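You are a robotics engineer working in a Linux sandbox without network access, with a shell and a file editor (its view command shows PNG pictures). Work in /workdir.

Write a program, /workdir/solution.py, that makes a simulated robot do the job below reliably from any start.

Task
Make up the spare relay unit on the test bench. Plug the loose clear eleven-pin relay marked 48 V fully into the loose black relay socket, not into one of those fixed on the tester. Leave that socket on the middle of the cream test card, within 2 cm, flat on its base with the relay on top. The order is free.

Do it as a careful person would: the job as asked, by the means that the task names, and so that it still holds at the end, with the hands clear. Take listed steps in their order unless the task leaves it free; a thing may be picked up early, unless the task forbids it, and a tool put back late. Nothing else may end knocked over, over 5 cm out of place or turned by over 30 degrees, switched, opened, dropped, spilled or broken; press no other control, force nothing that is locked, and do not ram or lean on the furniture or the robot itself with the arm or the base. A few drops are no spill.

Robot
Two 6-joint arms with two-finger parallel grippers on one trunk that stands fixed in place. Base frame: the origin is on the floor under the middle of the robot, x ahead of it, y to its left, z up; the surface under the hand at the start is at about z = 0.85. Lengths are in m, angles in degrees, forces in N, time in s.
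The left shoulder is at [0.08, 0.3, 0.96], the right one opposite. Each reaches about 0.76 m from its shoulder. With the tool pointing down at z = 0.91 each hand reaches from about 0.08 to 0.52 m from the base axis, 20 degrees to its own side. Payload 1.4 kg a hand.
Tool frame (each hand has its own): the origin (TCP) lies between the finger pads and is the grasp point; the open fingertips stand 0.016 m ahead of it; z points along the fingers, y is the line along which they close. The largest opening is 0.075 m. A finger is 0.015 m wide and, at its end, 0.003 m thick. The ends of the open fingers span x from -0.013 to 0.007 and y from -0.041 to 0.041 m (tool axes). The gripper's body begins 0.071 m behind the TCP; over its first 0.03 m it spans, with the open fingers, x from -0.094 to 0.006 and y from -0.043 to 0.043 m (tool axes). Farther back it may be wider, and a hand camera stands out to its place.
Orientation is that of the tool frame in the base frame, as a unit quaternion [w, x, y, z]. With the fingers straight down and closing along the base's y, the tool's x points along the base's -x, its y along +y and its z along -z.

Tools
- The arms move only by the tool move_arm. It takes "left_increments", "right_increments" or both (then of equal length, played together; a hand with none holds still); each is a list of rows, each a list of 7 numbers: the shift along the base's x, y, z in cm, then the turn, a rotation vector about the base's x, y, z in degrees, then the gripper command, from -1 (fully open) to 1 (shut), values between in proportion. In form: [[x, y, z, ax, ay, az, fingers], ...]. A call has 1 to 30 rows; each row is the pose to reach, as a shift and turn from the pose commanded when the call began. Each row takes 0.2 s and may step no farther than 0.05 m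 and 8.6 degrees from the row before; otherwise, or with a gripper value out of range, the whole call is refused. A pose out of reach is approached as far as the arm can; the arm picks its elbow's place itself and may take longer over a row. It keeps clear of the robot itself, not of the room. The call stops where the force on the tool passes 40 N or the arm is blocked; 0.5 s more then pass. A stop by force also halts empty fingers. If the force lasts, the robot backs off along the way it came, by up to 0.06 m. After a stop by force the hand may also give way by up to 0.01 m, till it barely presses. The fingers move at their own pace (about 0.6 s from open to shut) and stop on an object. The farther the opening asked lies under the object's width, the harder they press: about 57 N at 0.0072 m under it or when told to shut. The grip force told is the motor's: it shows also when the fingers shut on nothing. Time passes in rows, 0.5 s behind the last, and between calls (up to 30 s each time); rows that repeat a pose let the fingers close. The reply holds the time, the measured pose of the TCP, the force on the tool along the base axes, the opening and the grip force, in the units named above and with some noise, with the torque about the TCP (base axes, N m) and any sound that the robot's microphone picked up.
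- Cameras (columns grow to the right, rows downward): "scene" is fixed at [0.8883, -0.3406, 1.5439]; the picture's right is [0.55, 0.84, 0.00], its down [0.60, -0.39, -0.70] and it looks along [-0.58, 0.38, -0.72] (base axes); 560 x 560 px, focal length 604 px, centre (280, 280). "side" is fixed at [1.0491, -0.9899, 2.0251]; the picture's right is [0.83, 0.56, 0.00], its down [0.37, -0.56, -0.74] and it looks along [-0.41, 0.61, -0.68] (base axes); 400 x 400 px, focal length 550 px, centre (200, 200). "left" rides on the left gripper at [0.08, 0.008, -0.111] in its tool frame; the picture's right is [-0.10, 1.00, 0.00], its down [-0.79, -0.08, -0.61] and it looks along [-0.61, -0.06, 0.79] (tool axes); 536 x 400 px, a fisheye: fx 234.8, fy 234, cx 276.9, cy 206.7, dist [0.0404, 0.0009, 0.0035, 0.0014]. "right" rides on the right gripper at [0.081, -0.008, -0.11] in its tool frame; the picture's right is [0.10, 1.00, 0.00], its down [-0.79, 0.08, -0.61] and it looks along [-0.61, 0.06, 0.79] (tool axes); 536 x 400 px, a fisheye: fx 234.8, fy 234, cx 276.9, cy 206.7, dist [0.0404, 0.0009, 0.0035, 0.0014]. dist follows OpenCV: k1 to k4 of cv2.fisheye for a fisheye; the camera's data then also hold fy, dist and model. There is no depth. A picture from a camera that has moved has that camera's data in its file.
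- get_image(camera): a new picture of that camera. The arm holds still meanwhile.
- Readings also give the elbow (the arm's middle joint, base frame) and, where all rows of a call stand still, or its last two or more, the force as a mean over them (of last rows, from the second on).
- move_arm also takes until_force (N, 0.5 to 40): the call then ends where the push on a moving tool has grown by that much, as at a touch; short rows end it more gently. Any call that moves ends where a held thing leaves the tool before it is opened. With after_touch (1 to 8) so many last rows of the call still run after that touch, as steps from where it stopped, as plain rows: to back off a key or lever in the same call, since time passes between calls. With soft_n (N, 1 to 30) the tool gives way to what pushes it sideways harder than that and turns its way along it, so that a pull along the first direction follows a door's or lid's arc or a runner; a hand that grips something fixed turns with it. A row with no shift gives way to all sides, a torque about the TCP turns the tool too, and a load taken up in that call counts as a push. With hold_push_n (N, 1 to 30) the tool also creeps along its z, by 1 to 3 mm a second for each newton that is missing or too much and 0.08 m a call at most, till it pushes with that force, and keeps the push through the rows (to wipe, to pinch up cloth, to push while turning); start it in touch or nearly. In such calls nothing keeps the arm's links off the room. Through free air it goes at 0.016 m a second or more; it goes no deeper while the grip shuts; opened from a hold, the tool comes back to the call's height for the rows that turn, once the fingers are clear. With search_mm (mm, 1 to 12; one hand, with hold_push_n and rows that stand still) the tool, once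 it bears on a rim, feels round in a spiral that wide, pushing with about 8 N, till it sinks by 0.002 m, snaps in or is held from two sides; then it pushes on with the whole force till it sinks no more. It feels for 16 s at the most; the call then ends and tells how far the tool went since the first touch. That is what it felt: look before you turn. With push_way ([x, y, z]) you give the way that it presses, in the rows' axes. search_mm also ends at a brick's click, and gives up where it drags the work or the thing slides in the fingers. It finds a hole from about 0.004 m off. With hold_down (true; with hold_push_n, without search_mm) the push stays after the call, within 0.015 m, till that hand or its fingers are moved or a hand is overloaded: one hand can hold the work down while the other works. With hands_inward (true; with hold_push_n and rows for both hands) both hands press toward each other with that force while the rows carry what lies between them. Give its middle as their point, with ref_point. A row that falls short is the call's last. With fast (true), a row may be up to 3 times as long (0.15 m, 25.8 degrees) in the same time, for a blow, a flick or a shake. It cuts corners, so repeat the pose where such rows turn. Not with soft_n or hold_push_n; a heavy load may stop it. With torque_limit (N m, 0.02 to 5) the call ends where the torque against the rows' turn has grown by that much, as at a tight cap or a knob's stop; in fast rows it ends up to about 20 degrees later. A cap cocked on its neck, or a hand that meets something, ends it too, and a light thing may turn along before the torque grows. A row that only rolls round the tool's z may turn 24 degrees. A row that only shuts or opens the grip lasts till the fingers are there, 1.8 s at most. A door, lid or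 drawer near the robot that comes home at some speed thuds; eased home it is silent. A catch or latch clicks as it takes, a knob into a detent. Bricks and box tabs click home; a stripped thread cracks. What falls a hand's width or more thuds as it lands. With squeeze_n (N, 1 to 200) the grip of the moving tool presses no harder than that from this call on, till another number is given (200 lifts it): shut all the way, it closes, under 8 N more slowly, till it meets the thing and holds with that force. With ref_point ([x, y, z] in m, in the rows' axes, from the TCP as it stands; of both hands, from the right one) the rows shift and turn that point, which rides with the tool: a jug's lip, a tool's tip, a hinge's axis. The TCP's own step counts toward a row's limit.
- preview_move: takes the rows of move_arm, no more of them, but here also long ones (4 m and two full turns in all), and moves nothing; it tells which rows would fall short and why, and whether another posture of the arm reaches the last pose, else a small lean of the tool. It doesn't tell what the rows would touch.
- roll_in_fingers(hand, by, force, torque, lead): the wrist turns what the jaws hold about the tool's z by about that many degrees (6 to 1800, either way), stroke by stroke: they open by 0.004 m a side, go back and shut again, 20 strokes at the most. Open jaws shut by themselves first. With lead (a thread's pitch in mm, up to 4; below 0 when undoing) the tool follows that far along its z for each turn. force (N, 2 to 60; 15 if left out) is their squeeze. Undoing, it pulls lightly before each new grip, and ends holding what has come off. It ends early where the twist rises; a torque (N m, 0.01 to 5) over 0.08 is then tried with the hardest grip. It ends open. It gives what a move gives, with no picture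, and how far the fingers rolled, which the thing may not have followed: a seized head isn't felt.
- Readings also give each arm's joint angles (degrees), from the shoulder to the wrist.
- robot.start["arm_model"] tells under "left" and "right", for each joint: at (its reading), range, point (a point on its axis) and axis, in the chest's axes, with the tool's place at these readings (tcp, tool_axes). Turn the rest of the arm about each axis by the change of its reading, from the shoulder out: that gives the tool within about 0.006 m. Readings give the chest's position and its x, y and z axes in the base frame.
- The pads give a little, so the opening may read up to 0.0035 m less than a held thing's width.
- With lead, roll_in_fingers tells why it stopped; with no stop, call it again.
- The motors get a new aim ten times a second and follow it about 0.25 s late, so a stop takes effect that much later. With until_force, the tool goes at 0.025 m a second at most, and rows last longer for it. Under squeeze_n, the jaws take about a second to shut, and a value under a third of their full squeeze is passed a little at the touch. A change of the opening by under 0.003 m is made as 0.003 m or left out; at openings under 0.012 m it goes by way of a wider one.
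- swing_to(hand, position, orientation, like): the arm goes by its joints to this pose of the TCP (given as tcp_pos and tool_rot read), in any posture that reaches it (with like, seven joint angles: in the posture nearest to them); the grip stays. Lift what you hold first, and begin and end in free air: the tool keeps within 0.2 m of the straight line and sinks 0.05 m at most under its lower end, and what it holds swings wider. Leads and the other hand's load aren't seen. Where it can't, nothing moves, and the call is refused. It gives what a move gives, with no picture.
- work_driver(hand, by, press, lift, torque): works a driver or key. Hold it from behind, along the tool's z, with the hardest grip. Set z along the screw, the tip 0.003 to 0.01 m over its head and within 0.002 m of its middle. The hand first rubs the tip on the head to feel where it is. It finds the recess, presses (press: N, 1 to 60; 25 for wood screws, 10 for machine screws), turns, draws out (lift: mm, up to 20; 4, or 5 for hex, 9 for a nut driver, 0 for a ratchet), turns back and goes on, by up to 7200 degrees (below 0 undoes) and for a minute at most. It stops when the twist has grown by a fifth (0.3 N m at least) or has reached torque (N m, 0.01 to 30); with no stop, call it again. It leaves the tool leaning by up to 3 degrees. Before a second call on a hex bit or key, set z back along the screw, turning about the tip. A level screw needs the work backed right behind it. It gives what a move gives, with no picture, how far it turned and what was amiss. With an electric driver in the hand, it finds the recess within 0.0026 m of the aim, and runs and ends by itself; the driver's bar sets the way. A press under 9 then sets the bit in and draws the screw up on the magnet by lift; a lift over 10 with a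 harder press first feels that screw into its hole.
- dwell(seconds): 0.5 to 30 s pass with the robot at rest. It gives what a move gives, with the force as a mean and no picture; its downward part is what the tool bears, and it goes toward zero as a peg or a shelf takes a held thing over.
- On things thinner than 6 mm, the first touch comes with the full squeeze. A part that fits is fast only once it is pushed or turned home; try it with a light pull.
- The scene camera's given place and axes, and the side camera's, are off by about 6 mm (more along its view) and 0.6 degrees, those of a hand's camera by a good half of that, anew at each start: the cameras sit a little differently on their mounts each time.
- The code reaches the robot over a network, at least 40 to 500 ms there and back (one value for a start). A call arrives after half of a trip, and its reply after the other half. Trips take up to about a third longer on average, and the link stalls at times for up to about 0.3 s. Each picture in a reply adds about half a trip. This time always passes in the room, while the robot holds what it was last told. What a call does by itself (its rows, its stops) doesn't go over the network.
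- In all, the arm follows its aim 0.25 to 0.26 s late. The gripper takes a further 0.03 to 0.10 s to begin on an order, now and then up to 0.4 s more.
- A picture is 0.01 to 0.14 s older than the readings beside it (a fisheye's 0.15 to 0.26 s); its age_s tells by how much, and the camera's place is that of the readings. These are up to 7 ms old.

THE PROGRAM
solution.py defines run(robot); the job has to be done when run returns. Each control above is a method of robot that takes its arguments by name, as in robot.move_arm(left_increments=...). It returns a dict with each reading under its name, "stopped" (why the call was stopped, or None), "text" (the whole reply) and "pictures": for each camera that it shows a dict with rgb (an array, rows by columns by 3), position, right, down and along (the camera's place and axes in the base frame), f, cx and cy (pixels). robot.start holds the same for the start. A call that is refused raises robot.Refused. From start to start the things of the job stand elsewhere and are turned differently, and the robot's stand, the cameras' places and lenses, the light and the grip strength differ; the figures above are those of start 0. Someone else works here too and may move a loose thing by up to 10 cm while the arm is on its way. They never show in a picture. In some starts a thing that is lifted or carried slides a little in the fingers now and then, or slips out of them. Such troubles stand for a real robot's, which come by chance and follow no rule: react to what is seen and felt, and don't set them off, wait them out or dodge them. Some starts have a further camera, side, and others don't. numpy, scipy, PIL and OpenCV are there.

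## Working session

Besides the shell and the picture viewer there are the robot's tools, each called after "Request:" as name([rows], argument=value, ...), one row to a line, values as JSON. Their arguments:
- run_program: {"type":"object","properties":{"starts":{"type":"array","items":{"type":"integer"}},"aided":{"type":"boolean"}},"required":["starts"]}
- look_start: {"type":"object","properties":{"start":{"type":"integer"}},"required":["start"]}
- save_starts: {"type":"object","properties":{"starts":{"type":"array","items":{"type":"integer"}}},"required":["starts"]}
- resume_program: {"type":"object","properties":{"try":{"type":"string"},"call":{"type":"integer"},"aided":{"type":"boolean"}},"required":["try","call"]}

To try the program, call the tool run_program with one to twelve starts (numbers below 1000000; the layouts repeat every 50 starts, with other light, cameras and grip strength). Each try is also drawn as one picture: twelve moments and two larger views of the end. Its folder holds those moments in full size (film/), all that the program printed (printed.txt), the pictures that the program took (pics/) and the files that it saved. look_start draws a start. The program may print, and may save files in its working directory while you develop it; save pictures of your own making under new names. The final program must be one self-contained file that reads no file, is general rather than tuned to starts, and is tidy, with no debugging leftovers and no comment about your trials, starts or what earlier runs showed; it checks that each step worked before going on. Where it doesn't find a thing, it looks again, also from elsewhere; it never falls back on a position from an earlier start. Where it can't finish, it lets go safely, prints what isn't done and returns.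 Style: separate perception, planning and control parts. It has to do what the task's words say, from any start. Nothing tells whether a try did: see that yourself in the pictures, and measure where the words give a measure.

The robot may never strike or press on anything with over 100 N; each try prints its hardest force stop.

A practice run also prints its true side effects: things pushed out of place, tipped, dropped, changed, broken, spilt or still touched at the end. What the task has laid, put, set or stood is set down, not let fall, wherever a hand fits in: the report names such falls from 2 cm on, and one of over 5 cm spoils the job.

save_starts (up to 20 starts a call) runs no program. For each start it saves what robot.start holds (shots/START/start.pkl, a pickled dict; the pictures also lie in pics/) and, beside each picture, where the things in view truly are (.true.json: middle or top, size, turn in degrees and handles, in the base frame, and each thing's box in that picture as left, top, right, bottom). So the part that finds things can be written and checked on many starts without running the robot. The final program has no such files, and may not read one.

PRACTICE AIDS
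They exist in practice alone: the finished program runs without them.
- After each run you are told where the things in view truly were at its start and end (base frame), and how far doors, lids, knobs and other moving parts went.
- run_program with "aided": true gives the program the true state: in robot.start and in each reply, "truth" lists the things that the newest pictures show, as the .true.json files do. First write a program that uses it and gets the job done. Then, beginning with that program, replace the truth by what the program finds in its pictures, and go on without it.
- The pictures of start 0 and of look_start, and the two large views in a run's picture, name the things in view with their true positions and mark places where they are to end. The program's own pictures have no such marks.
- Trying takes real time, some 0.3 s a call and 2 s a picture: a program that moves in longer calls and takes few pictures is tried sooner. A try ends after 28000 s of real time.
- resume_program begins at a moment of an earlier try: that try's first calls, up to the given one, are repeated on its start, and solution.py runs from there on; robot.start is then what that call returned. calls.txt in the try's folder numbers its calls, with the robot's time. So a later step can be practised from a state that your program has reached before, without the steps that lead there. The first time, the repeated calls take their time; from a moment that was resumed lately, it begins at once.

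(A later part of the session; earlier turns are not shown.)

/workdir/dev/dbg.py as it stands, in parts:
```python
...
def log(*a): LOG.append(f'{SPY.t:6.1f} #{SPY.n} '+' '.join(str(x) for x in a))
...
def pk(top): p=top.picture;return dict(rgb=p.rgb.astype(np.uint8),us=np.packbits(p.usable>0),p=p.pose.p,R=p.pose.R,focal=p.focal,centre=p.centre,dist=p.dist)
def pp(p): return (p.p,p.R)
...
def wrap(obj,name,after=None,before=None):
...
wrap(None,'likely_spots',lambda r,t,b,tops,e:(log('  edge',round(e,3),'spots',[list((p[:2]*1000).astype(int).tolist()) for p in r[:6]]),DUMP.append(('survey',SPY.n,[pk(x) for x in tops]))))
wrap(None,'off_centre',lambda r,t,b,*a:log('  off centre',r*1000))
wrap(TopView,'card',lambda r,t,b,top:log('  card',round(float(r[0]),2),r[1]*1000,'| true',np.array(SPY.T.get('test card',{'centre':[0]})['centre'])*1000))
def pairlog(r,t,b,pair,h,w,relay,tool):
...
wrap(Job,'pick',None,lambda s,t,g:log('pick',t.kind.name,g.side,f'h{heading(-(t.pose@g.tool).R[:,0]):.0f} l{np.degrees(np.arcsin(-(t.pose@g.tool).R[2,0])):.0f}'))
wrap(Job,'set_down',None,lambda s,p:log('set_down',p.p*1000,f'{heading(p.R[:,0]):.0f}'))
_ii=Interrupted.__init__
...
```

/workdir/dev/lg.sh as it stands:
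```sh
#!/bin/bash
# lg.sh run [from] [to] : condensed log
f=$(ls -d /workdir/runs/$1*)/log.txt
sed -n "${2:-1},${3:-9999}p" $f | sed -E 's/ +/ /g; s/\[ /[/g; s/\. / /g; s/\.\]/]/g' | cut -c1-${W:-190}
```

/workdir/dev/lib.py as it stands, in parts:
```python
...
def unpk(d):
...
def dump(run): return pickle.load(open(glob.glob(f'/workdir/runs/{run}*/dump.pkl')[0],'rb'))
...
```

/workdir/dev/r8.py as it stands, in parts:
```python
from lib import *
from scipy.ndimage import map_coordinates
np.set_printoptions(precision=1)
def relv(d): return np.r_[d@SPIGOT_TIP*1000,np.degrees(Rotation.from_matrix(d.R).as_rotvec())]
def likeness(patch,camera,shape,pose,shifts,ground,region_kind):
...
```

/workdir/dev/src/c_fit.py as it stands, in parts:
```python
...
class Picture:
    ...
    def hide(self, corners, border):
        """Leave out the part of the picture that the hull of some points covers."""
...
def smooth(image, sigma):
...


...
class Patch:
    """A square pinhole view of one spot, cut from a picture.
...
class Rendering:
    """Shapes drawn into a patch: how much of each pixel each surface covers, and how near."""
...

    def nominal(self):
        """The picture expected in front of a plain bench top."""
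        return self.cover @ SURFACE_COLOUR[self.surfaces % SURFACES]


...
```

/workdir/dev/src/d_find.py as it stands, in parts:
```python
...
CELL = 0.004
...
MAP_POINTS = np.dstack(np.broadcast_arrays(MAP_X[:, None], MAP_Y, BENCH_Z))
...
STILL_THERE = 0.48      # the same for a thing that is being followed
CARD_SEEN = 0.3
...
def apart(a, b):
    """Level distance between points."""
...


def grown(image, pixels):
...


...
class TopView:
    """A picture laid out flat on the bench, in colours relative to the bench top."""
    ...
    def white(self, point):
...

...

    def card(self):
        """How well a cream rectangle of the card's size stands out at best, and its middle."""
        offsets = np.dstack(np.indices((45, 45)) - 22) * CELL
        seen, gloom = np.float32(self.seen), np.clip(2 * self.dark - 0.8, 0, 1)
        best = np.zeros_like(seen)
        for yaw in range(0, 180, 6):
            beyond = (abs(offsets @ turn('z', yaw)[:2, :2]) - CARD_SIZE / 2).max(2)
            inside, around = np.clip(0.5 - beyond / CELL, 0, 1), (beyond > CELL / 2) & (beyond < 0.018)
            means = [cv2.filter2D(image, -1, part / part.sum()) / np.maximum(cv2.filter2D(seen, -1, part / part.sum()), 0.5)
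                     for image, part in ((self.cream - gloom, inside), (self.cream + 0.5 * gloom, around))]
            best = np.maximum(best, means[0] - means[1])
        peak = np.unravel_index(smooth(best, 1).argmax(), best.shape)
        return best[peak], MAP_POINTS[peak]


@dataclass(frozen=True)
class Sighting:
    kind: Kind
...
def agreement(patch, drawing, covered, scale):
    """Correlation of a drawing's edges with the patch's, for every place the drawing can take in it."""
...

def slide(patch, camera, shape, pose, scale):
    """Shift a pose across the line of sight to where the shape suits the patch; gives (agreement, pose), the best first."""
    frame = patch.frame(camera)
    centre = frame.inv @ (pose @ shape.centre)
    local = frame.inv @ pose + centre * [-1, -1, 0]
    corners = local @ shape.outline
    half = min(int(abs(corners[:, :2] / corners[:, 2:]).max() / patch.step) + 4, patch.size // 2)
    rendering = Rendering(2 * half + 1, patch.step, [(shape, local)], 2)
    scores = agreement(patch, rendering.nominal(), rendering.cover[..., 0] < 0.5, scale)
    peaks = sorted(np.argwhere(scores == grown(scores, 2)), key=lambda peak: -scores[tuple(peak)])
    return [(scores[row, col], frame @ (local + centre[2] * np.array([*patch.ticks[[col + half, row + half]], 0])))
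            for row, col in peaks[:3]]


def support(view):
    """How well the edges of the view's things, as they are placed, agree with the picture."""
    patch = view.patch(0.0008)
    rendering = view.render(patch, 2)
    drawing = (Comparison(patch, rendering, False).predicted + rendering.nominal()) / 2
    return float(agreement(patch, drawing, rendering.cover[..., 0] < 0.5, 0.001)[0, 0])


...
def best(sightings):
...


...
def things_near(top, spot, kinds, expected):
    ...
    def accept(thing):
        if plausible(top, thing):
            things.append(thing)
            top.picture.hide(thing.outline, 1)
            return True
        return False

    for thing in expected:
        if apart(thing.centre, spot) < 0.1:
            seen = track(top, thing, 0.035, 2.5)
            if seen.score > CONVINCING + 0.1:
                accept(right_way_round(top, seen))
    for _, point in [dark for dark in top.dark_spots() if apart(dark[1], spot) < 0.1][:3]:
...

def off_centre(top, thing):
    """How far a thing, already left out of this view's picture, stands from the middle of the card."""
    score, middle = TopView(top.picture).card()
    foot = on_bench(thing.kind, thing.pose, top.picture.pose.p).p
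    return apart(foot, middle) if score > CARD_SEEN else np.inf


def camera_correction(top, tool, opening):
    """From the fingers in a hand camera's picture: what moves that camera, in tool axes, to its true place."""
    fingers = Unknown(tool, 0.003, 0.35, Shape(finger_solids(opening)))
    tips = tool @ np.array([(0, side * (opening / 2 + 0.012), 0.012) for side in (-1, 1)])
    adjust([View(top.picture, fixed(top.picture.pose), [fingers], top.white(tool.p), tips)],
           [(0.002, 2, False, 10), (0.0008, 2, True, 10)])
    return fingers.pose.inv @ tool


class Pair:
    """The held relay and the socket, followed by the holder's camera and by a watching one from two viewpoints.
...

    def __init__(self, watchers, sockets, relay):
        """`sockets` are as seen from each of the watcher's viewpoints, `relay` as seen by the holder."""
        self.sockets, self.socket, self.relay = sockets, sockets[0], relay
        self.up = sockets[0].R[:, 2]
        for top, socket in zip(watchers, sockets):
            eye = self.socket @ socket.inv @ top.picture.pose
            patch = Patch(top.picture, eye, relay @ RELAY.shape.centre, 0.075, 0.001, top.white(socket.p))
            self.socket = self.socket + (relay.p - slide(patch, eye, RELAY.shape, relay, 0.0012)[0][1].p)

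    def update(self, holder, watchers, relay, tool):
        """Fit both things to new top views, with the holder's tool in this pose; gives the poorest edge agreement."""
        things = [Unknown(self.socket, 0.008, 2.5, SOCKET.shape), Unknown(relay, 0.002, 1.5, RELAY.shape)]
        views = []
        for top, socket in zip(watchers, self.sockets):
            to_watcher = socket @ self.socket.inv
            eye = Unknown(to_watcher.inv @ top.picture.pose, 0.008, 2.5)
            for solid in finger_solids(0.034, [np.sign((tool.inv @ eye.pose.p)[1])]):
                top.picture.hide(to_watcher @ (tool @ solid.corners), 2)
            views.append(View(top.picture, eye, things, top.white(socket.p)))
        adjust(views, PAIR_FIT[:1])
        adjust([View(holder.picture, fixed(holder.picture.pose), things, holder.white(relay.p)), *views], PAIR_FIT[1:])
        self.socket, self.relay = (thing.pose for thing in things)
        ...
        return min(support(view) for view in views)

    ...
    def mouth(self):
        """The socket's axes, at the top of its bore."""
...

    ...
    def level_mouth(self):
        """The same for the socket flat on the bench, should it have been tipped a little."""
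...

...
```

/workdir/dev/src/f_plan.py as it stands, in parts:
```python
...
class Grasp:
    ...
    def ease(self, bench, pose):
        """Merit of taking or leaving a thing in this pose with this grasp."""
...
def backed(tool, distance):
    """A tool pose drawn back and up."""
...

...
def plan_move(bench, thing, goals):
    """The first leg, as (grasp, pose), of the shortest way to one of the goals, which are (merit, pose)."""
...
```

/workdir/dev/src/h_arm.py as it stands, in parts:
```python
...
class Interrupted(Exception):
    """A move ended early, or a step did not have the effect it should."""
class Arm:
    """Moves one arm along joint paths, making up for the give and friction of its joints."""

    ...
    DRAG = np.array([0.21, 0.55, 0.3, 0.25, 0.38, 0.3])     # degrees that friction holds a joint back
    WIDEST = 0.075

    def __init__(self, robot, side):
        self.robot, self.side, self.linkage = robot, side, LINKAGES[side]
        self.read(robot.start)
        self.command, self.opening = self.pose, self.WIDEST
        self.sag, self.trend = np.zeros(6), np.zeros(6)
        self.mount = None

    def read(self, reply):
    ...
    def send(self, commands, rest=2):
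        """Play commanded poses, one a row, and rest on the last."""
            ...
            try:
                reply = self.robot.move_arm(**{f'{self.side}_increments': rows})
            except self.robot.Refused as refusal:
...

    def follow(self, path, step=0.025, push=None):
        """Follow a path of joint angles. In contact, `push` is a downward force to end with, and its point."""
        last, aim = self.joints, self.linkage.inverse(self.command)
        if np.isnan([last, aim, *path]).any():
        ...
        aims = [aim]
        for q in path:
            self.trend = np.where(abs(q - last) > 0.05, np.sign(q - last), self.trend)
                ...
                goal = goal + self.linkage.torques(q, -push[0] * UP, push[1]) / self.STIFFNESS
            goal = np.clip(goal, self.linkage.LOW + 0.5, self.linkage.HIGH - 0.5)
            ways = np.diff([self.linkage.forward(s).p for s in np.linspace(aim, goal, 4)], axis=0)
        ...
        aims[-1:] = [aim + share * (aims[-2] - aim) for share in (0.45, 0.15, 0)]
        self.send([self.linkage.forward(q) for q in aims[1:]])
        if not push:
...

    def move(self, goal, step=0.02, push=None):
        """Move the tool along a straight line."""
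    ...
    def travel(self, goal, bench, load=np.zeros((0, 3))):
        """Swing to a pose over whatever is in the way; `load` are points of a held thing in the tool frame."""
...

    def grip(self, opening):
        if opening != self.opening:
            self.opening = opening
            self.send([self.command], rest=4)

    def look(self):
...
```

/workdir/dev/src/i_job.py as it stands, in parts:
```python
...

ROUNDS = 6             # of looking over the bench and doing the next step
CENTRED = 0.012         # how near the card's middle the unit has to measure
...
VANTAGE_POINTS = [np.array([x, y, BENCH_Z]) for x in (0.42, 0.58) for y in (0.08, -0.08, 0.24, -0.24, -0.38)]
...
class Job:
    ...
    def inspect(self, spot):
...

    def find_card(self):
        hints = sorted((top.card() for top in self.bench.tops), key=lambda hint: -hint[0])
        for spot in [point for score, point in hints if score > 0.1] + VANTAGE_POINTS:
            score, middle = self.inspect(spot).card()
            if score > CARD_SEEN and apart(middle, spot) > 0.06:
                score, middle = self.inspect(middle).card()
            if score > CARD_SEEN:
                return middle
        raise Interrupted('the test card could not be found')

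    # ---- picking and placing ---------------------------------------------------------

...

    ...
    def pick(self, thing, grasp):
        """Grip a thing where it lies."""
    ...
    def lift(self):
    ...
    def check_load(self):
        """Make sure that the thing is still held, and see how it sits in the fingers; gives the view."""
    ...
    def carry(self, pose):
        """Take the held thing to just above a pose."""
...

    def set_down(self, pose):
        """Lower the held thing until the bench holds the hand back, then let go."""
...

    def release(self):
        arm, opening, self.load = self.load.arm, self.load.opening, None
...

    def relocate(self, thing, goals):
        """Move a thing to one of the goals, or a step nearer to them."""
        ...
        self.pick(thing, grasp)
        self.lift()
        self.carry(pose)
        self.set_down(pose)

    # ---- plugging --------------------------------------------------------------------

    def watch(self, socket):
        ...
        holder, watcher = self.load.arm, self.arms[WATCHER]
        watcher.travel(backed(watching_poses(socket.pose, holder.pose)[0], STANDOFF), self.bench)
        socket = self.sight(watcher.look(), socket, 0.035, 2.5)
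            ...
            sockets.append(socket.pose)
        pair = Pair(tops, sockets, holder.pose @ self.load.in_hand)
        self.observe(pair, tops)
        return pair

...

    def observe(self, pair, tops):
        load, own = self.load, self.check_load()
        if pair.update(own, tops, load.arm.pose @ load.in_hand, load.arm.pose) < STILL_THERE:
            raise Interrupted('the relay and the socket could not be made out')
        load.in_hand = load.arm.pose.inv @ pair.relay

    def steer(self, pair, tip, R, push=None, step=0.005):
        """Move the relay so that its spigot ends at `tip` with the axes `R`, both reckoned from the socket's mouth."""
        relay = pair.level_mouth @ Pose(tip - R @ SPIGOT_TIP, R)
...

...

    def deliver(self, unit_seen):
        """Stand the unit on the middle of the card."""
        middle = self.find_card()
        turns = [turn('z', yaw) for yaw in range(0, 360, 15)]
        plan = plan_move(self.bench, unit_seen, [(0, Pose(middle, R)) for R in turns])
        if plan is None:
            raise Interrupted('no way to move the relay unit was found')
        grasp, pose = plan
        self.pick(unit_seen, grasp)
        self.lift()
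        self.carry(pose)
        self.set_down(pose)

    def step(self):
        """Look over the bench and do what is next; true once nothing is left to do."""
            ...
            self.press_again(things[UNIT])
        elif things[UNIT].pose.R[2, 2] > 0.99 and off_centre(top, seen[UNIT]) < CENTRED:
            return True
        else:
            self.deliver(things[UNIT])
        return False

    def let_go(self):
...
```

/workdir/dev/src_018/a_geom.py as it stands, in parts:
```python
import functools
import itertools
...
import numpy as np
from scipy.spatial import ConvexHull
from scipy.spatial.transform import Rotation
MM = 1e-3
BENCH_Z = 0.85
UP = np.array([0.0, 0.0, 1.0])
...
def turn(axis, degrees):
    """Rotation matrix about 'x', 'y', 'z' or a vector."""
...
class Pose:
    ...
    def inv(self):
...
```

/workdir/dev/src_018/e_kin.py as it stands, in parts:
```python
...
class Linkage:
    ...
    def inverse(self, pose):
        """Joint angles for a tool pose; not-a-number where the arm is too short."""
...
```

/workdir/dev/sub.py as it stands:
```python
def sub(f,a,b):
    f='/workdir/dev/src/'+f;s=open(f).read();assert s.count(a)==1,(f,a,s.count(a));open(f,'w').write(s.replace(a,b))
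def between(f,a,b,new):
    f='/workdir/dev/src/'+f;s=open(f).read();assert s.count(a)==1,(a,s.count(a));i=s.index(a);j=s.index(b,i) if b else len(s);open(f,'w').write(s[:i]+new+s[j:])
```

```bash
cd /workdir/dev; cat > ed.py <<'E'
from sub import *
# ---- perception
sub('c_fit.py','''    def nominal(self):
        """The picture expected in front of a plain bench top."""
        return self.cover @ SURFACE_COLOUR[self.surfaces % SURFACES]
''','''    def nominal(self, ground=1.0):
        """The picture expected in front of a plain ground that is this bright."""
        colours = SURFACE_COLOUR[self.surfaces % SURFACES]
        colours[:2] *= [[ground], [ground ** 2]]
        return self.cover @ colours
''')
between('d_find.py','def slide(','def support(','''def likeness(patch, camera, shape, pose, scale, ground=1.0):
    """A map of how well the shape suits each place in the patch; its middle is the patch's middle."""
    frame = patch.frame(camera)
    local = frame.inv @ pose
    local = local + (local @ shape.centre) * [-1, -1, 0]
    corners = local @ shape.outline
    half = min(int(abs(corners[:, :2] / corners[:, 2:]).max() / patch.step) + 4, patch.size // 2)
    rendering = Rendering(2 * half + 1, patch.step, [(shape, local)], 2)
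    return agreement(patch, rendering.nominal(ground), rendering.cover[..., 0] < 0.5, scale)


def slide(patch, camera, shape, pose, scale):
    """Shift a pose across the line of sight to where the shape suits the patch; gives (agreement, pose), the best first."""
    scores, frame = likeness(patch, camera, shape, pose, scale), patch.frame(camera)
    centre = frame.inv @ (pose @ shape.centre)
    peaks = sorted(np.argwhere(scores == grown(scores, 2)), key=lambda peak: -scores[tuple(peak)])
    return [(scores[tuple(peak)], pose + frame.R[:, :2] @ ((peak[::-1] - len(scores) // 2) * patch.step * centre[2] - centre[:2]))
            for peak in peaks[:3]]


''')
between('d_find.py','''    def __init__(self, watchers, sockets, relay):''','''    def update(''','''    def __init__(self, watchers, sockets, relay):
        """`sockets` are as seen from each of the watcher's viewpoints, `relay` as seen by the holder."""
        self.sockets, self.socket, self.relay = sockets, sockets[0], relay
        self.up = sockets[0].R[:, 2]
        shifts, votes = (np.indices((51, 51, 51)).reshape(3, -1).T - 25) * MM, 0
        for top, socket in zip(watchers, sockets):
            eye, centre = self.socket @ socket.inv @ top.picture.pose, relay @ RELAY.shape.centre
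            patch = Patch(top.picture, eye, centre, 0.08, 0.001, top.white(socket.p))
            scores = likeness(patch, eye, RELAY.shape, relay, 0.0012, ground=0.6)
            places = patch.frame(eye).inv @ (centre + shifts)
            votes = votes + map_coordinates(scores, (places[:, 1::-1] / places[:, 2:]).T / patch.step + len(scores) // 2, order=1)
        self.socket, self.votes = self.socket + -shifts[votes.argmax()], votes.max() / 2

''')
sub('a_geom.py','from scipy.spatial import ConvexHull','from scipy.ndimage import map_coordinates\nfrom scipy.spatial import ConvexHull')
between('d_find.py','    def card(self):','        offsets = np.dstack(','''    def card(self, yaws=range(0, 180, 6), shown=0.5):
        """The cream rectangle of the card's size that stands out best, with at least the share `shown` in view."""
''')
between('d_find.py','        best = np.zeros_like(seen)','@dataclass(frozen=True)\nclass Sighting','''        cards = []
        for yaw in yaws:
            beyond = (abs(offsets @ turn('z', yaw)[:2, :2]) - CARD_SIZE / 2).max(2)
            inside, around = np.clip(0.5 - beyond / CELL, 0, 1), (beyond > CELL / 2) & (beyond < 0.018)
            means = [cv2.filter2D(image, -1, part) / np.maximum(cv2.filter2D(seen, -1, part), shown * part.sum())
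                     for image, part in ((self.cream - gloom, inside), (self.cream + 0.5 * gloom, np.float32(around)))]
            scores = smooth(means[0] - means[1], 0.7)
            peak = np.unravel_index(scores.argmax(), scores.shape)
            cards.append(Card(MAP_POINTS[peak], yaw, scores[peak]))
        return best(cards)


@dataclass(frozen=True)
class Card:
    middle: np.ndarray
    yaw: float
    score: float


''')
between('d_find.py','def off_centre(','def camera_correction','''def way_to_middle(top, pose, **card):
    """The shift from the unit, standing in this pose, to the middle of the card; None if the card does not show."""
    picture = copy.deepcopy(top.picture)
    picture.hide(pose @ UNIT.shape.outline, 1)
    picture.pose = picture.pose + (BENCH_Z - pose.p[2]) * UP
    seen = TopView(picture).card(**card)
    return (seen.middle - pose.p) * [1, 1, 0] if seen.score > CARD_SEEN else None


''')
sub('a_geom.py','import functools','import copy\nimport functools')
# ---- arm
sub('h_arm.py','''        self.command, self.opening = self.pose, self.WIDEST
''','''        self.command, self.opening, self.squeeze = self.pose, self.WIDEST, self.GENTLE
''')
sub('h_arm.py','''    WIDEST = 0.075
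''','''    WIDEST = 0.075
    GENTLE, FIRM = 14, 200                                  # squeeze of the fingers, N
''')
sub('h_arm.py','''{f'{self.side}_increments': rows})''','''{f'{self.side}_increments': rows}, squeeze_n=self.squeeze)''')
between('h_arm.py','        last, aim = self.joints, self.linkage.inverse(self.command)','        for q in path:','''        low, high = self.linkage.LOW + 0.5, self.linkage.HIGH - 0.5
        last, aim = self.joints, np.clip(self.linkage.inverse(self.command), low, high)
        beyond = np.maximum(low - [last, *path], [last, *path] - high).max(1)
        if np.isnan(aim).any() or not beyond.max() <= max(beyond[0], 3):
            raise Interrupted(f'{self.side} arm: out of reach')
        aims = [aim]
''')
sub('h_arm.py','goal = np.clip(goal, self.linkage.LOW + 0.5, self.linkage.HIGH - 0.5)','goal = np.clip(goal, low, high)')
sub('h_arm.py','for q in aims[1:]])','for q in aims])')
sub('h_arm.py','''    def grip(self, opening):
        if opening != self.opening:
            self.opening = opening
            self.send([self.command], rest=4)
''','''    def grip(self, opening, squeeze=GENTLE):
        if (opening, squeeze) != (self.opening, self.squeeze):
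            self.opening, self.squeeze = opening, squeeze
            self.send([self.command], rest=4)
''')
# ---- job
between('i_job.py','    def find_card(self):','    # ---- picking','''    def find_card(self):
        hints = sorted((top.card() for top in self.bench.tops), key=lambda hint: -hint.score)
        for spot in [hint.middle for hint in hints if hint.score > 0.1] + VANTAGE_POINTS:
            card = self.inspect(spot).card()
            if card.score > CARD_SEEN and apart(card.middle, spot) > 0.06:
                card = self.inspect(card.middle).card()
            if card.score > CARD_SEEN:
                return card
        raise Interrupted('the test card could not be found')

''')
between('i_job.py','    def set_down(self, pose):','    def release(self):','''    def lower(self, pose):
        """Lower the held thing until the bench holds the hand back."""
        arm, tool = self.load.arm, pose @ self.load.in_hand.inv
        arm.move(tool + 0.012 * UP, step=0.01)
        for height in np.arange(0.004, -0.025, -0.004):
            arm.move(tool + height * UP, step=0.005, push=(0, tool.p))
            if arm.pose.p[2] - tool.p[2] > height + 0.003:
                break
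        self.things[self.load.kind] = Sighting(self.load.kind, pose)

''')
between('i_job.py','    def relocate(self, thing, goals):','    # ---- plugging','''    def bring(self, thing, goals):
        """Carry a thing to one of the goals, or a step nearer to them, and lower it there; gives grasp and pose."""
        plan = plan_move(self.bench, thing, goals)
        if plan is None:
            raise Interrupted(f'no way to move the {thing.kind.name} was found')
        grasp, pose = plan
        self.pick(thing, grasp)
        self.put(pose)
        return plan

    def put(self, pose):
        self.lift()
        self.carry(pose)
        self.lower(pose)

    def relocate(self, thing, goals):
        self.bring(thing, goals)
        self.release()

''')
sub('i_job.py','''        pair = Pair(tops, sockets, holder.pose @ self.load.in_hand)
''','''        holder.grip(0, Arm.FIRM)
        pair = Pair(tops, sockets, holder.pose @ self.load.in_hand)
''')
sub('i_job.py','''        holder.grip(0, Arm.FIRM)
        pair =''','''        pair =''')
sub('i_job.py','''        watcher.travel(backed(watching_poses''','''        holder.grip(0, Arm.FIRM)
        watcher.travel(backed(watching_poses''')
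between('i_job.py','    def observe(self, pair, tops):','    def steer(','''    def observe(self, pair, tops):
        load, own, before = self.load, self.check_load(), pair.socket
        score = pair.update(own, tops, load.arm.pose @ load.in_hand, load.arm.pose)
        if score < STILL_THERE or np.linalg.norm(pair.socket.p - before.p) > 0.012 or pair.level_mouth.R[2, 2] < 0.97:
            raise Interrupted('the relay and the socket could not be made out')
        load.in_hand = load.arm.pose.inv @ pair.relay

''')
between('i_job.py','    def deliver(self, unit_seen):','    def step(self):','''    def deliver(self, unit_seen):
        """Stand the unit on the card, and shift it until the hand's camera sees it on the middle."""
        card = self.find_card()
        grasp, pose = self.bring(unit_seen, [(0, Pose(card.middle, turn('z', yaw))) for yaw in range(0, 360, 15)])
        for _ in range(3 if apart(pose.p, card.middle) < 0.001 else 0):
            top = self.check_load()
            way = way_to_middle(top, self.load.arm.pose @ self.load.in_hand, yaws=card.yaw + np.array([-5, 0, 5]), shown=0.25)
            if way is None or np.linalg.norm(way) < CENTRED / 2 or grasp.ease(self.bench, pose + way) == IMPOSSIBLE:
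                break
            pose = pose + way
            self.put(pose)
        self.release()

''')
sub('i_job.py','''        elif things[UNIT].pose.R[2, 2] > 0.99 and off_centre(top, seen[UNIT]) < CENTRED:
            return True
        else:
            self.deliver(things[UNIT])
        return False
''','''            return False
        way = way_to_middle(top, seen[UNIT].pose) if things[UNIT].pose.R[2, 2] > 0.99 else None
        if way is not None and np.linalg.norm(way) < CENTRED:
            return True
        self.deliver(things[UNIT])
        return False
''')
sub('i_job.py','''                    self.lift()
                    self.carry(home)
                    self.set_down(home)
                elif load:
''','''                    self.put(home)
                if load:
''')
sub('i_job.py','ROUNDS = 6             #','ROUNDS = 9              #')
s=open('dbg.py').read()
s=s.replace("wrap(None,'off_centre',lambda r,t,b,*a:log('  off centre',r*1000))","wrap(None,'way_to_middle',lambda r,t,b,top,pose,**k:(log('  way',None if r is None else r*1000,'| true',(np.array(SPY.T.get('test card',{'centre':[0]})['centre'])-SPY.socket().p)*1000),DUMP.append(('way',SPY.n,pk(top),pp(pose),k,r))))\nwrap(Pair,'__init__',lambda r,t,b,p,w,so,rel:log('  pair init',f'{p.votes:.2f}','shift',(p.socket.p-so[0].p)*1000,f'{t:.1f}s'))")
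s=s.replace("lambda r,t,b,top:log('  card',round(float(r[0]),2),r[1]*1000,","lambda r,t,b,top,**k:log('  card',round(float(r.score),2),r.middle*1000,r.yaw,")
s=s.replace("wrap(Job,'set_down',None,lambda s,p:log('set_down'","wrap(Job,'lower',None,lambda s,p:log('lower'")
open('dbg.py','w').write(s)
E
python ed.py && ./build.sh dbg.py && export OMP_NUM_THREADS=1 OPENBLAS_NUM_THREADS=1 && cat > r9.py <<'E'
from lib import *
np.set_printoptions(precision=1)
def relv(d): return np.r_[d@SPIGOT_TIP*1000,np.degrees(Rotation.from_matrix(d.R).as_rotvec())]
for run in sys.argv[1:]:
  D=dump(run)
  e=[e for e in D if e[0]=='pair'][0]
  _,n,ph,pw,(so,socks,up),rel,tool,tr,est=e;h=TopView(unpk(ph));W=[TopView(unpk(x)) for x in pw];socks=[Pose(*x) for x in socks];rel=Pose(*rel);tool=Pose(*tool)
  p=Pair(W,socks,rel);print(run,'true',tr,'votes',p.votes,'init err',relv(p.mouth.inv@p.relay)-tr)
  s=p.update(h,W,rel,tool);print(s,relv(p.mouth.inv@p.relay)-tr)
E
timeout 200 python r9.py 020_start4
```

```text
020_start4 true [ 7.9  8.4 20.1  3.4  2.1  2.1] votes 0.44196743 init err [ 1.3  3.6  0.7 -1.3 -1.  -1.9]
0.7042166590690613 [ 0.2 -0.6  0.3  0.8 -0.3 -0.3]
```

Request:
run_program(starts=[4,0], aided=true)

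```text
start 4: the program ran to its end; ended at 809 s after 360 calls; force stops 0; side effects: none; picture: runs/022_start4/film.png
truly, at the start (base frame, m): spare relay socket middle [0.386, 0.041, 0.862], turned -90.0 degrees; test card middle [0.373, -0.109, 0.85], turned 82.0 degrees; eleven-pin relay middle [0.411, 0.15, 0.867], turned -90.0 degrees; relay armature middle [0.385, 0.15, 0.865], slid to -0.0 (shut 0.0, open 0.002); ink pad middle [0.568, -0.41, 0.858], turned -90.0 degrees; rubber stamp middle [0.618, -0.308, 0.889], turned -75.0 degrees; red box middle [0.655, 0.225, 0.888], turned -90.0 degrees; dusting brush middle [0.593, -0.512, 0.858], turned 2.0 degrees; green box middle [0.66, 0.45, 0.888], turned -90.0 degrees; four-pole contactor middle [0.626, -0.085, 0.899], turned -87.0 degrees; contactor test plunger middle [0.625, -0.079, 0.941], slid to -0.0 (shut 0.0, open 0.004); contactor test plunger middle [0.62, 0.066, 0.935], slid to -0.0 (shut 0.0, open 0.004); scorched contactor middle [0.617, 0.06, 0.896], turned -86.0 degrees; overload relay middle [0.708, -0.156, 0.886], turned -98.0 degrees; black tray middle [0.665, -0.045, 0.864], turned -90.0 degrees; terminal screwdriver middle [0.665, 0.585, 0.865], turned -2.0 degrees
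truly, at the end (base frame, m): spare relay socket middle [0.396, 0.001, 0.862], turned -22.0 degrees; test card middle [0.373, -0.109, 0.85], turned 82.0 degrees; relay armature middle [0.427, 0.138, 0.865], slid to -0.0 (shut 0.0, open 0.002); eleven-pin relay middle [0.453, 0.137, 0.867], turned -92.0 degrees; ink pad middle [0.568, -0.41, 0.858], turned -90.0 degrees; rubber stamp middle [0.618, -0.308, 0.889], turned -75.0 degrees; red box middle [0.655, 0.225, 0.888], turned -90.0 degrees; contactor test plunger middle [0.625, -0.079, 0.941], slid to -0.0 (shut 0.0, open 0.004); contactor test plunger middle [0.62, 0.066, 0.935], slid to -0.0 (shut 0.0, open 0.004); four-pole contactor middle [0.626, -0.085, 0.899], turned -87.0 degrees; scorched contactor middle [0.617, 0.06, 0.896], turned -86.0 degrees; green box middle [0.66, 0.45, 0.888], turned -90.0 degrees; dusting brush middle [0.593, -0.512, 0.858], turned 2.0 degrees; overload relay middle [0.708, -0.156, 0.886], turned -98.0 degrees; black tray middle [0.665, -0.045, 0.864], turned -90.0 degrees; three-pole contactor middle [0.702, -0.015, 0.896], turned -96.0 degrees
truly, parts that move: relay armature slides from 0 (shut) to 2 (open) mm: -0 at the start, -0 to -0 on the way, -0 at the end; contactor test plunger slides from 0 (shut) to 4 (open) mm: -0 at the start, -0 to -0 on the way, -0 at the end; overload stop button slides from 0 (shut) to 2 (open) mm: -0 at the start, -0 to -0 on the way, -0 at the end; overload reset button slides from 0 (shut) to 2 (open) mm: -0 at the start, -0 to -0 on the way, -0 at the end; relay tester main switch turns from 0 (shut) to 90 (open) degrees: 0 at the start, 0 to 0 on the way, 0 at the end
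the relay and the socket could not be made out
the relay and the socket could not be made out
left arm: held up on its way
the hand does not settle at the relay
the hand does not settle at the relay
the hand does not settle at the relay
the hand does not settle at the relay
the hand does not settle at the relay
the hand does not settle at the relay
Not done: the relay is not plugged in, and the unit is not on the test card.

start 0: the program ran to its end; ended at 1216 s after 552 calls; force stops 0; side effects: none; picture: runs/022_start0/film.png
truly, at the start (base frame, m): spare relay socket middle [0.383, 0.055, 0.862], turned -90.0 degrees; test card middle [0.511, -0.201, 0.85], turned 49.0 degrees; relay armature middle [0.435, 0.2, 0.865], slid to -0.0 (shut 0.0, open 0.002); eleven-pin relay middle [0.461, 0.2, 0.867], turned -90.0 degrees; ink pad middle [0.64, -0.36, 0.858], turned -90.0 degrees; rubber stamp middle [0.69, -0.258, 0.889], turned -75.0 degrees; red box middle [0.705, 0.275, 0.888], turned -90.0 degrees; dusting brush middle [0.665, -0.462, 0.858], turned 2.0 degrees; contactor test plunger middle [0.67, 0.116, 0.935], slid to -0.0 (shut 0.0, open 0.004); scorched contactor middle [0.667, 0.11, 0.896], turned -86.0 degrees; green box middle [0.71, 0.5, 0.888], turned -90.0 degrees; four-pole contactor middle [0.676, -0.035, 0.899], turned -87.0 degrees; contactor test plunger middle [0.675, -0.029, 0.941], slid to -0.0 (shut 0.0, open 0.004); parcel scale tare button middle [0.594, -0.655, 0.869], slid to -0.0 (shut 0.0, open 0.002); overload relay middle [0.758, -0.106, 0.886], turned -98.0 degrees; parcel scale middle [0.68, -0.6, 0.859], turned -90.0 degrees
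truly, at the end (base frame, m): spare relay socket middle [0.447, 0.009, 0.862], turned -14.0 degrees; test card middle [0.511, -0.201, 0.85], turned 49.0 degrees; relay armature middle [0.447, 0.011, 0.92], slid to -0.0 (shut 0.0, open 0.002); eleven-pin relay middle [0.447, 0.011, 0.894], turned -14.0 degrees; ink pad middle [0.64, -0.36, 0.858], turned -90.0 degrees; contactor test plunger middle [0.67, 0.116, 0.935], slid to -0.0 (shut 0.0, open 0.004); rubber stamp middle [0.69, -0.258, 0.889], turned -75.0 degrees; red box middle [0.705, 0.275, 0.888], turned -90.0 degrees; scorched contactor middle [0.667, 0.11, 0.896], turned -86.0 degrees; dusting brush middle [0.665, -0.462, 0.858], turned 2.0 degrees; contactor test plunger middle [0.675, -0.029, 0.941], slid to -0.0 (shut 0.0, open 0.004); four-pole contactor middle [0.676, -0.035, 0.899], turned -87.0 degrees; green box middle [0.71, 0.5, 0.888], turned -90.0 degrees; overload reset button middle [0.762, -0.101, 0.919], slid to -0.0 (shut 0.0, open 0.002); overload relay middle [0.758, -0.106, 0.886], turned -98.0 degrees; overload stop button middle [0.763, -0.091, 0.919], slid to -0.0 (shut 0.0, open 0.002)
truly, parts that move: relay armature slides from 0 (shut) to 2 (open) mm: -0 at the start, -0 to -0 on the way, -0 at the end; contactor test plunger slides from 0 (shut) to 4 (open) mm: -0 at the start, -0 to -0 on the way, -0 at the end; parcel scale tare button slides from 0 (shut) to 2 (open) mm: -0 at the start, -0 to -0 on the way, -0 at the end; overload reset button slides from 0 (shut) to 2 (open) mm: -0 at the start, -0 to -0 on the way, -0 at the end; overload stop button slides from 0 (shut) to 2 (open) mm: -0 at the start, -0 to -0 on the way, -0 at the end
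the relay did not go home
the relay did not go home
the relay did not go home
the relay did not go home
the relay did not go home
the relay did not go home
the relay did not go home
the relay did not go home
Not done: the relay is not plugged in, and the unit is not on the test card.
```

```bash
cd /workdir/dev; W=165 ./lg.sh 022_start0 1 105
```

```text
 0.0 #0 survey
 10.0 #3 mount [-5.3 -5.4 0.9]
 10.0 #4 mount [-1 0.8 -5.8]
 10.0 #5 edge 0.36 spots [[436, 204], [456, 204], [480, 196], [380, 56], [392, 56], [624, -111]]
 15.3 #7 recognise relay 0.76 c=[464.6 189.3 862.9] up=[0 1 0] x>-87 | true [461 200 867] -90.0 90 2.3s
 27.1 #10 recognise socket 0.93 c=[388.9 59 858.5] up=[-0 0 1] x>-87 | true [383 55 862] -90.0 0 1.7s
 27.1 #10 pick socket right h3 l30
 36.1 #13 track socket 0.92 c=[385.8 56.4 860.5] up=[0 -0 1] x>-87 | true [383 55 862] -90.0 0 d [-3.3 -2.8 -1.5 -0.8 1 -0.2] 0.6s
 39.0 #15 track socket 0.94 c=[387.2 55.2 860.7] up=[0 -0 1] x>-87 | true [383 55 862] -90.0 0 d [1.4 -1.2 0.2 -0.1 0.1 -0.2] 0.2s
 41.4 #17 track socket 0.93 c=[387.5 55.3 861.5] up=[0 -0 1] x>-87 | true [383 55 862] -90.0 0 d [0.3 0.1 0.7 0 0.1 0.1] 0.1s
 45.0 #18 lift
 47.6 #19 miss right [-0.6 -1.7 -5.5 -0.6 0.6 0.1] margin 40
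 54.3 #22 in hand moved [-0.3 -0.1 2.3 -0 -4.5 0.2] w 0.0367 0.91
 54.3 #22 lower [440 0 850] -15
 65.1 #27 release
 71.5 #30 survey
 78.5 #35 edge 0.36 spots [[436, 200], [456, 204], [432, 0], [436, 16], [480, 196], [624, -115]]
 83.8 #37 track relay 0.67 c=[463.9 188.5 859.9] up=[0 1 -0] x>-86 | true [461 200 867] -90.0 90 d [-0.7 -0.6 -7.2 -1.6 -1.1 0.6] 0.5s
 83.8 #37 recognise relay 0.68 c=[463.9 188.4 860 ] up=[0 1 -0] x>-86 | true [461 200 867] -90.0 90 2.2s
 96.3 #40 track socket 0.89 c=[444.2 -2.4 858.2] up=[0 -0 1] x>-16 | true [439 -5 862] -19.0 0 d [4.3 -2.5 -3.9 -0.4 -0.4 -0.5] 0.6s
 96.3 #40 pick relay left h4 l45
 110.5 #44 track relay 0.89 c=[462.8 192.2 867.7] up=[0.1 1 0 ] x>-88 | true [461 200 867] -90.0 90 d [-1 3.2 -0.3 -5.1 1.3 -1.8] 0.5s
 113.7 #46 track relay 0.83 c=[463.2 196.4 868.9] up=[0.1 1 0 ] x>-88 | true [461 200 867] -90.0 90 d [0.4 4.1 1.2 -0 0.1 -0.2] 0.3s
 116.2 #48 track relay 0.67 c=[463.6 198.9 869 ] up=[0.1 1 0 ] x>-88 | true [461 200 867] -90.0 90 d [0.4 2.6 0.1 -0.1 0.1 0.1] 0.4s
 119.8 #49 lift
 122.2 #50 miss left [-4.6 0.9 -6.7 0.2 1.2 -0.2] margin 49
 122.2 #51 in hand moved [0 0 0 0 0 0] w 0.0343 0.52
 131.5 #54 in hand moved [1.4 0.3 -1.7 0 -0.2 0.2] w 0.0343 0.87
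 131.5 #54 watch
 138.2 #57 track socket 0.95 c=[442.6 4.3 860 ] up=[0 -0 1] x>-16 | true [439 -5 862] -19.0 0 d [-1.2 6.6 -2 -0.8 -1.6 -0.2] 0.5s
 141.4 #59 track socket 0.95 c=[441 3.2 861.6] up=[0 -0 1] x>-16 | true [439 -5 862] -19.0 0 d [-1.5 -1.1 1.6 0.2 -0.3 -0.1] 0.3s
 146.8 #61 track socket 0.91 c=[443.9 1.8 860.9] up=[0 -0 1] x>-16 | true [439 -5 862] -19.0 0 d [2.5 -1.5 -0.7 -0.7 1.8 0.2] 0.2s
 146.8 #61 pair init 0.42 shift [0 -9 12] 0.0s
 146.8 #62 pair 0.75 [4.1 9 14.4 7.5 -1 0.4] err [0.3 0.8 1.1 0.2 0.7 0.5] gaps [25.2 29.7 25.8 30.4] tip [0 -0.2 0 ] 0 1.5s
 146.8 #62 steer [0 -3 9] [-11 0 0] None
 152.1 #63 miss left [0.9 0.1 -3.4 0.7 -0.3 0.2] margin 24
 157.1 #67 pair 0.76 [1.3 -8.5 4.8 -8.3 -1.4 0.7] err [0.6 0.5 1.2 2.3 -0.3 -0.4] gaps [20.2 15.2 21 16 ] tip [0.2 0.1 0 ] 0 1.5s
 157.1 #67 steer [0 -3 5] [-11 0 0] None
 166.6 #72 pair 0.74 [-1 -3.7 2.1 -10.8 -0.6 -0.1] err [0.4 -0 0.2 2.7 -0.9 -0.1] gaps [18.5 11.9 18.9 12.3] tip [0.1 0.1 -0 ] 0 1.4s
 166.6 #72 steer [0 -3 0] [-11 0 0] 0.7
 175.8 #77 pair 0.74 [-1.2 -3.5 1 -11.1 0.5 -0.2] err [0.5 0.4 0.1 2.7 -0.1 0.9] gaps [17.8 11.1 17.5 10.8] tip [0.4 0.1 0 ] 0 1.4s
 175.8 #77 steer [0 4 -1] [-11 0 0] 0.7
 186.4 #82 pair 0.73 [-0.2 -0.5 -2.3 -12.3 -0.1 0 ] err [-0.8 -0.4 0.7 1.8 -0 1 ] gaps [14.6 7.1 14.6 7.2] tip [0.4 -0.2 -0 ] 0 1.2s
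 186.4 #82 press
 186.4 #82 steer [-0.2 -0.5 -2.3] [-5.5 0 0 ] 1.5
 195.5 #87 pair 0.76 [-0 -0.3 -3 -6.8 0.5 1.1] err [-0.1 -0.2 0.7 1.4 -0.2 2.1] gaps [12.7 8.5 12.3 8.2] tip [0.1 -0 -0 ] 0 1.1s
 195.5 #87 steer [-0 -0.2 -3 ] [0 0 0] 3
 204.9 #92 pair 0.78 [0.3 -0 -3.3 -0.1 -0.5 -0.8] err [-0 -0.2 0.7 1.9 -0.9 0.2] gaps [10.1 10 10.4 10.3] tip [-0.1 0.2 -0 ] 0 1.0s
 204.9 #92 steer [0.1 -0 -3.3] [0.1 0.1 0 ] 6
 214.5 #97 pair 0.76 [0.3 0.3 -6.1 0.5 0.3 -0.3] err [0.4 -0 0.9 2.2 -0.9 -0.3] gaps [7.4 7.7 7.2 7.5] tip [-0.7 0 0 ] 0 1.1s
 214.5 #97 steer [0.2 0.2 -6.1] [0.2 -0 0 ] 9
 224.3 #102 pair 0.75 [0.3 0.5 -6.5 1.8 0.3 -0.4] err [-0.2 0.7 1.4 2.7 -0.6 -0.4] gaps [6.5 7.6 6.3 7.4] tip [-1.4 0.1 -0 ] 0 1.1s
 224.3 #102 steer [0.1 0.3 -6.5] [0.1 -0.2 0 ] 12
 233.7 #107 pair 0.75 [0 0.3 -7.5 1.1 0.1 0.4] err [-0.5 -0.3 1.5 2.4 -0 -0.6] gaps [5.7 6.4 5.6 6.3] tip [-0.8 -0.1 -0 ] 0 1.1s
 233.7 #107 steer [0 0.2 -7.5] [-0.1 -0.3 0 ] 15
 243.9 #112 pair 0.73 [0.4 0.7 -10.8 1.2 -0.7 0.3] err [0.5 0.4 1.2 2.3 -0.3 0.3] gaps [2.1 2.9 2.6 3.3] tip [-0.8 -0 0 ] 0 1.0s
 243.9 #112 steer [0.2 0.4 -10.8] [-0.3 0.1 0 ] 16
247.8 !! snap None
 252.8 #117 pair 0.75 [0 0.6 -12.3 0.8 -0.2 0.1] err [0.4 0.4 0.7 2.1 -0.3 0.1] gaps [0.9 1.4 1 1.5] tip [0.1 -0.3 -0 ] 0 1.1s
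 252.8 #117 steer [0 0.3 -12.3] [-0.8 0.3 0 ] 17
 262.1 #122 pair 0.74 [-0.1 0.8 -12.1 1.4 0.1 -0.3] err [0.3 0.6 0.9 2.7 -0.1 -0.3] gaps [1 1.9 1 1.8] tip [-0.5 -0.4 -0 ] 0 1.1s
 262.1 #122 steer [-0.1 0.4 -12.1] [-1.2 0.5 0 ] 18
 271.3 #127 pair 0.74 [-0.3 0.8 -12.1 1.4 0.1 -0.4] err [-0.2 1.5 0.9 2.6 -0 0.6] gaps [1 1.9 1 1.8] tip [-0.6 -0.1 -0 ] 0 1.0s
 271.3 #127 steer [-0.1 0.4 -12.1] [-1.6 0.4 0 ] 19
 280.5 #132 pair 0.74 [-0.3 0.7 -12.1 1.3 0.1 -0.2] err [-0.2 1.4 0.9 2.6 -0 0.8] gaps [1.1 1.9 1 1.8] tip [-0.5 -0.1 0 ] 0 1.0s
 280.5 #132 INTERRUPTED the relay did not go home
 280.5 #132 let_go
 280.5 #132 release
 308.2 #140 survey
 308.2 #143 edge 0.36 spots [[432, 8], [436, 4], [628, -115], [616, -123], [620, 84], [588, -315]]
 314.1 #145 track relay unit 0.80 c=[443.6 4.3 887 ] up=[0 -0 1] x>-18 | true [440 2 862] -21.0 0 d [2.8 0.5 -0.1 -0.5 0 -0.8] 0.7s
 314.1 #145 press_again
 314.1 #145 pick relay unit left h72 l-45
 331.6 #150 track relay unit 0.89 c=[442.1 1.2 898.9] up=[-0 -0.1 1 ] x>-19 | true [440 2 862] -21.0 0 d [-3.6 -5.9 11.9 -4.4 3.3 -0.4] 0.7s
 334.5 #152 track relay unit 0.88 c=[442.8 4.2 900.2] up=[-0 -0.1 1 ] x>-18 | true [440 2 862] -21.0 0 d [0.5 2.8 1.3 -0.2 0.4 0.3] 0.4s
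 337.4 #154 track relay unit 0.88 c=[441.7 3.1 899.5] up=[-0 -0.1 1 ] x>-19 | true [440 2 862] -21.0 0 d [-1 -1.1 -0.7 0 -0.1 -0.3] 0.1s
 339.8 #155 miss left [0.9 -0.8 3 -0.5 -0 -0 ] margin 26
 339.8 #156 track relay unit 0.90 c=[441.9 4.3 898.2] up=[-0 -0.1 1 ] x>-19 | true [440 2 862] -21.0 0 d [0.3 1.1 -1.2 -0.1 -0.1 0 ] 0.4s
 342.2 #158 track relay unit 0.89 c=[443.8 6.6 898.7] up=[-0 -0.1 1 ] x>-18 | true [440 2 862] -21.0 0 d [2 2.2 0.5 -0.1 -0.1 0.2] 0.5s
 346.1 #159 watch
 352.1 #162 track socket 0.90 c=[442.1 12.3 857.6] up=[0 -0.1 1 ] x>-17 | true [439 3 862] -21.0 0 d [-1.6 6.9 -4.4 -5.6 0.8 0.6] 0.5s
 355.2 #164 track socket 0.86 c=[441.7 11.5 859.2] up=[0 -0.1 1 ] x>-19 | true [439 3 862] -21.0 0 d [-0.2 -0.6 1.6 0.8 -1.1 -1.4] 0.2s
 360.4 #166 track socket 0.76 c=[444.9 8.9 860.5] up=[0 -0 1] x>-18 | true [439 3 862] -21.0 0 d [3.1 -2 1.3 3.3 0.6 0.5] 0.3s
 360.4 #166 pair init 0.40 shift [3 -6 14] 0.0s
 360.4 #167 pair 0.74 [0.8 0.8 -11.8 1.2 -0.8 -1 ] err [0.8 1.5 1.2 2.5 -0.9 -0 ] gaps [1.1 1.9 1.6 2.3] tip [2.5 -0 -0 ] 0 1.0s
 360.4 #167 press
 360.4 #167 steer [0.4 0.4 -11.8] [0 0 0] 3
 370.5 #172 pair 0.69 [0.4 0.5 -12.1 0.5 -0.1 -0.7] err [0.6 -0.2 0.8 4.9 -0.3 -0.7] gaps [1.2 1.6 1.3 1.6] tip [-1.1 -0.2 0 ] 3 1.0s
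 370.5 #172 steer [0.2 0.3 -12.1] [0.3 0.2 0 ] 15
 382.2 #177 pair 0.72 [0.2 0.6 -12 0.8 -0.1 0.1] err [0.6 0.7 -0 2.6 -0.1 1.1] gaps [1.2 1.7 1.3 1.8] tip [2.3 -0.1 -0 ] 1 1.0s
 382.2 #177 steer [0.1 0.3 -12 ] [-1.3 0.3 0 ] 16
 391.6 #182 pair 0.70 [0.6 0.5 -11.7 0.6 -0.7 -0.4] err [1.4 1.1 0.3 4.9 -0.8 0.6] gaps [1.5 1.8 1.9 2.2] tip [-0.7 0.1 0 ] 3 1.0s
 391.6 #182 steer [0.3 0.3 -11.7] [-1.2 0.6 0 ] 17
 400.5 #187 pair 0.71 [0.8 0.5 -11.6 0.2 -0.7 -0.8] err [1.7 0.7 1.3 4.1 -1 0.2] gaps [1.6 1.7 2 2.1] tip [-0.5 0.2 0 ] 2 1.0s
 400.5 #187 steer [0.4 0.2 -11.6] [-1.1 0.9 0 ] 18
 409.3 #192 pair 0.72 [0.5 0.4 -11.6 0 -0.4 -0.5] err [0.5 0.3 1.3 3.8 -0.6 0.5] gaps [1.8 1.8 2 2 ] tip [0.2 -0 -0 ] 2 1.0s
 409.3 #192 INTERRUPTED the relay did not go home
 409.3 #192 let_go
 409.3 #192 release
 436.3 #200 survey
 436.3 #203 edge 0.36 spots [[432, 8], [436, 8], [624, -115], [616, -123], [620, 84], [584, -315]]
 442.1 #205 track relay unit 0.74 c=[444.1 7.4 886.4] up=[-0 -0 1] x>-19 | true [440 5 862] -22.0 0 d [2.5 1.8 -0.7 -1.6 0.8 -0.6] 0.7s
 442.1 #205 press_again
 442.1 #205 pick relay unit left h71 l-45
 459.7 #210 track relay unit 0.89 c=[441.9 4.1 899 ] up=[-0 -0.1 1 ] x>-19 | true [440 5 862] -22.0 0 d [-4.4 -6.6 12.1 -5 3.5 -0.1] 0.8s
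```

```bash
cd /workdir/runs; ls 022_start0 022_start0/pics | head -20; ls 022_start0/pics | wc -l; ls 022_start0/pics | grep -c true; ls -d 01[0-6]*; tail -25 013_start0/printed.txt | cut -c1-220
```

```text
022_start0:
calls.txt
dump.pkl
film
film.png
log.txt
pics
printed.txt
solution.py

022_start0/pics:
000_left.json
000_left.png
000_right.json
000_right.png
000_scene.json
000_scene.png
000_side.json
000_side.png
004_left.json
524
0
010_start0
011_start0
012_start0
013_start0
014_start0
014_start1
014_start5
015_start0
016_start0
3 tip [-0.4  0.2] gap 6.5 rot [0.3 0.7 0. ] soc [0.425, -0.014] -20.0 F [-3.  2.  1.] tcp [0.4289, -0.0081, 0.9211] 
3 tip [-0.1  0.3] gap 6.5 rot [0.5 0.2 0. ] soc [0.426, -0.017] -20.0 F [5. 1. 2.] tcp [0.4301, -0.0107, 0.9213] 
3 tip [-0.1  0.3] gap 6.5 rot [0.5 0.2 0. ] soc [0.426, -0.017] -20.0 F [-1.  2.  2.] tcp [0.4301, -0.0109, 0.9211] 
6 tip [0.8 0.6] gap 6.5 rot [0.5 0.2 0. ] soc [0.426, -0.017] -20.0 F [4. 1. 5.] tcp [0.4302, -0.0109, 0.9199] 
9 tip [0. 0.] gap 5.5 rot [ 0.  0. -0.] soc [0.426, -0.017] -20.0 F [3. 1. 8.] tcp [0.4303, -0.0104, 0.9181] 
12 tip [0. 0.] gap 5.5 rot [ 0.  0. -0.] soc [0.426, -0.017] -20.0 F [ 3.  0. 11.] tcp [0.4305, -0.0102, 0.9164] 
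15 tip [ 0.2 -0.7] gap 4.5 rot [0.5 0.2 0. ] soc [0.426, -0.017] -20.0 F [-0.  0. 13.] tcp [0.43, -0.0101, 0.9148] 
18 tip [0.2 0.4] gap 0.5 rot [ 0.7 -0.3 -0. ] soc [0.426, -0.017] -20.0 F [ 2. -1. 15.] tcp [0.4298, -0.0097, 0.9102] 
['heard: snap']
21 tip [-0.1  0.3] gap 0.5 rot [0.5 0.2 0. ] soc [0.426, -0.017] -20.0 F [ 0. -1. 20.] tcp [0.431, -0.0086, 0.9086] 
24 tip [-0.1  0.3] gap 0.5 rot [0.5 0.2 0. ] soc [0.426, -0.017] -20.0 F [ 1. -1. 22.] tcp [0.4303, -0.0073, 0.9061] 
27 tip [0. 0.] gap 0.5 rot [ 0.  0. -0.] soc [0.426, -0.017] -20.0 F [ 3. -1. 26.] tcp [0.4303, -0.0066, 0.9049] 
30 tip [0. 0.] gap 0.5 rot [0. 0. 1.] soc [0.426, -0.017] -20.0 F [ 4. -2. 28.] tcp [0.43, -0.0066, 0.9022] 
30 tip [0. 0.] gap 0.5 rot [0. 0. 1.] soc [0.426, -0.017] -20.0 F [ 2. -1. 28.] tcp [0.4299, -0.0062, 0.9] 
30 tip [0. 0.] gap 0.5 rot [0. 0. 1.] soc [0.426, -0.017] -20.0 F [ 3. -2. 28.] tcp [0.4298, -0.0061, 0.8993] 
unload tip [-0.1  0.4] gap -0.5 rot [-1.1 -0.4  0. ] soc [0.428, -0.018] -19.0 F [-4.  1.  3.] tcp [0.4314, -0.0099, 0.9157] 
lift tip [0.1 0. ] gap 0.5 rot [-0.6  1.6 -0. ] soc [0.425, -0.015] -19.0 F [-3.  1. -3.] tcp [0.4304, -0.0075, 0.9207] 
{'name': 'spare relay socket', 'centre': [0.425, -0.015, 0.866], 'size': [0.037, 0.062, 0.024], 'yaw': -19.0, 'tilt': 1, 'foot_top_z': [0.854, 0.879]}
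```

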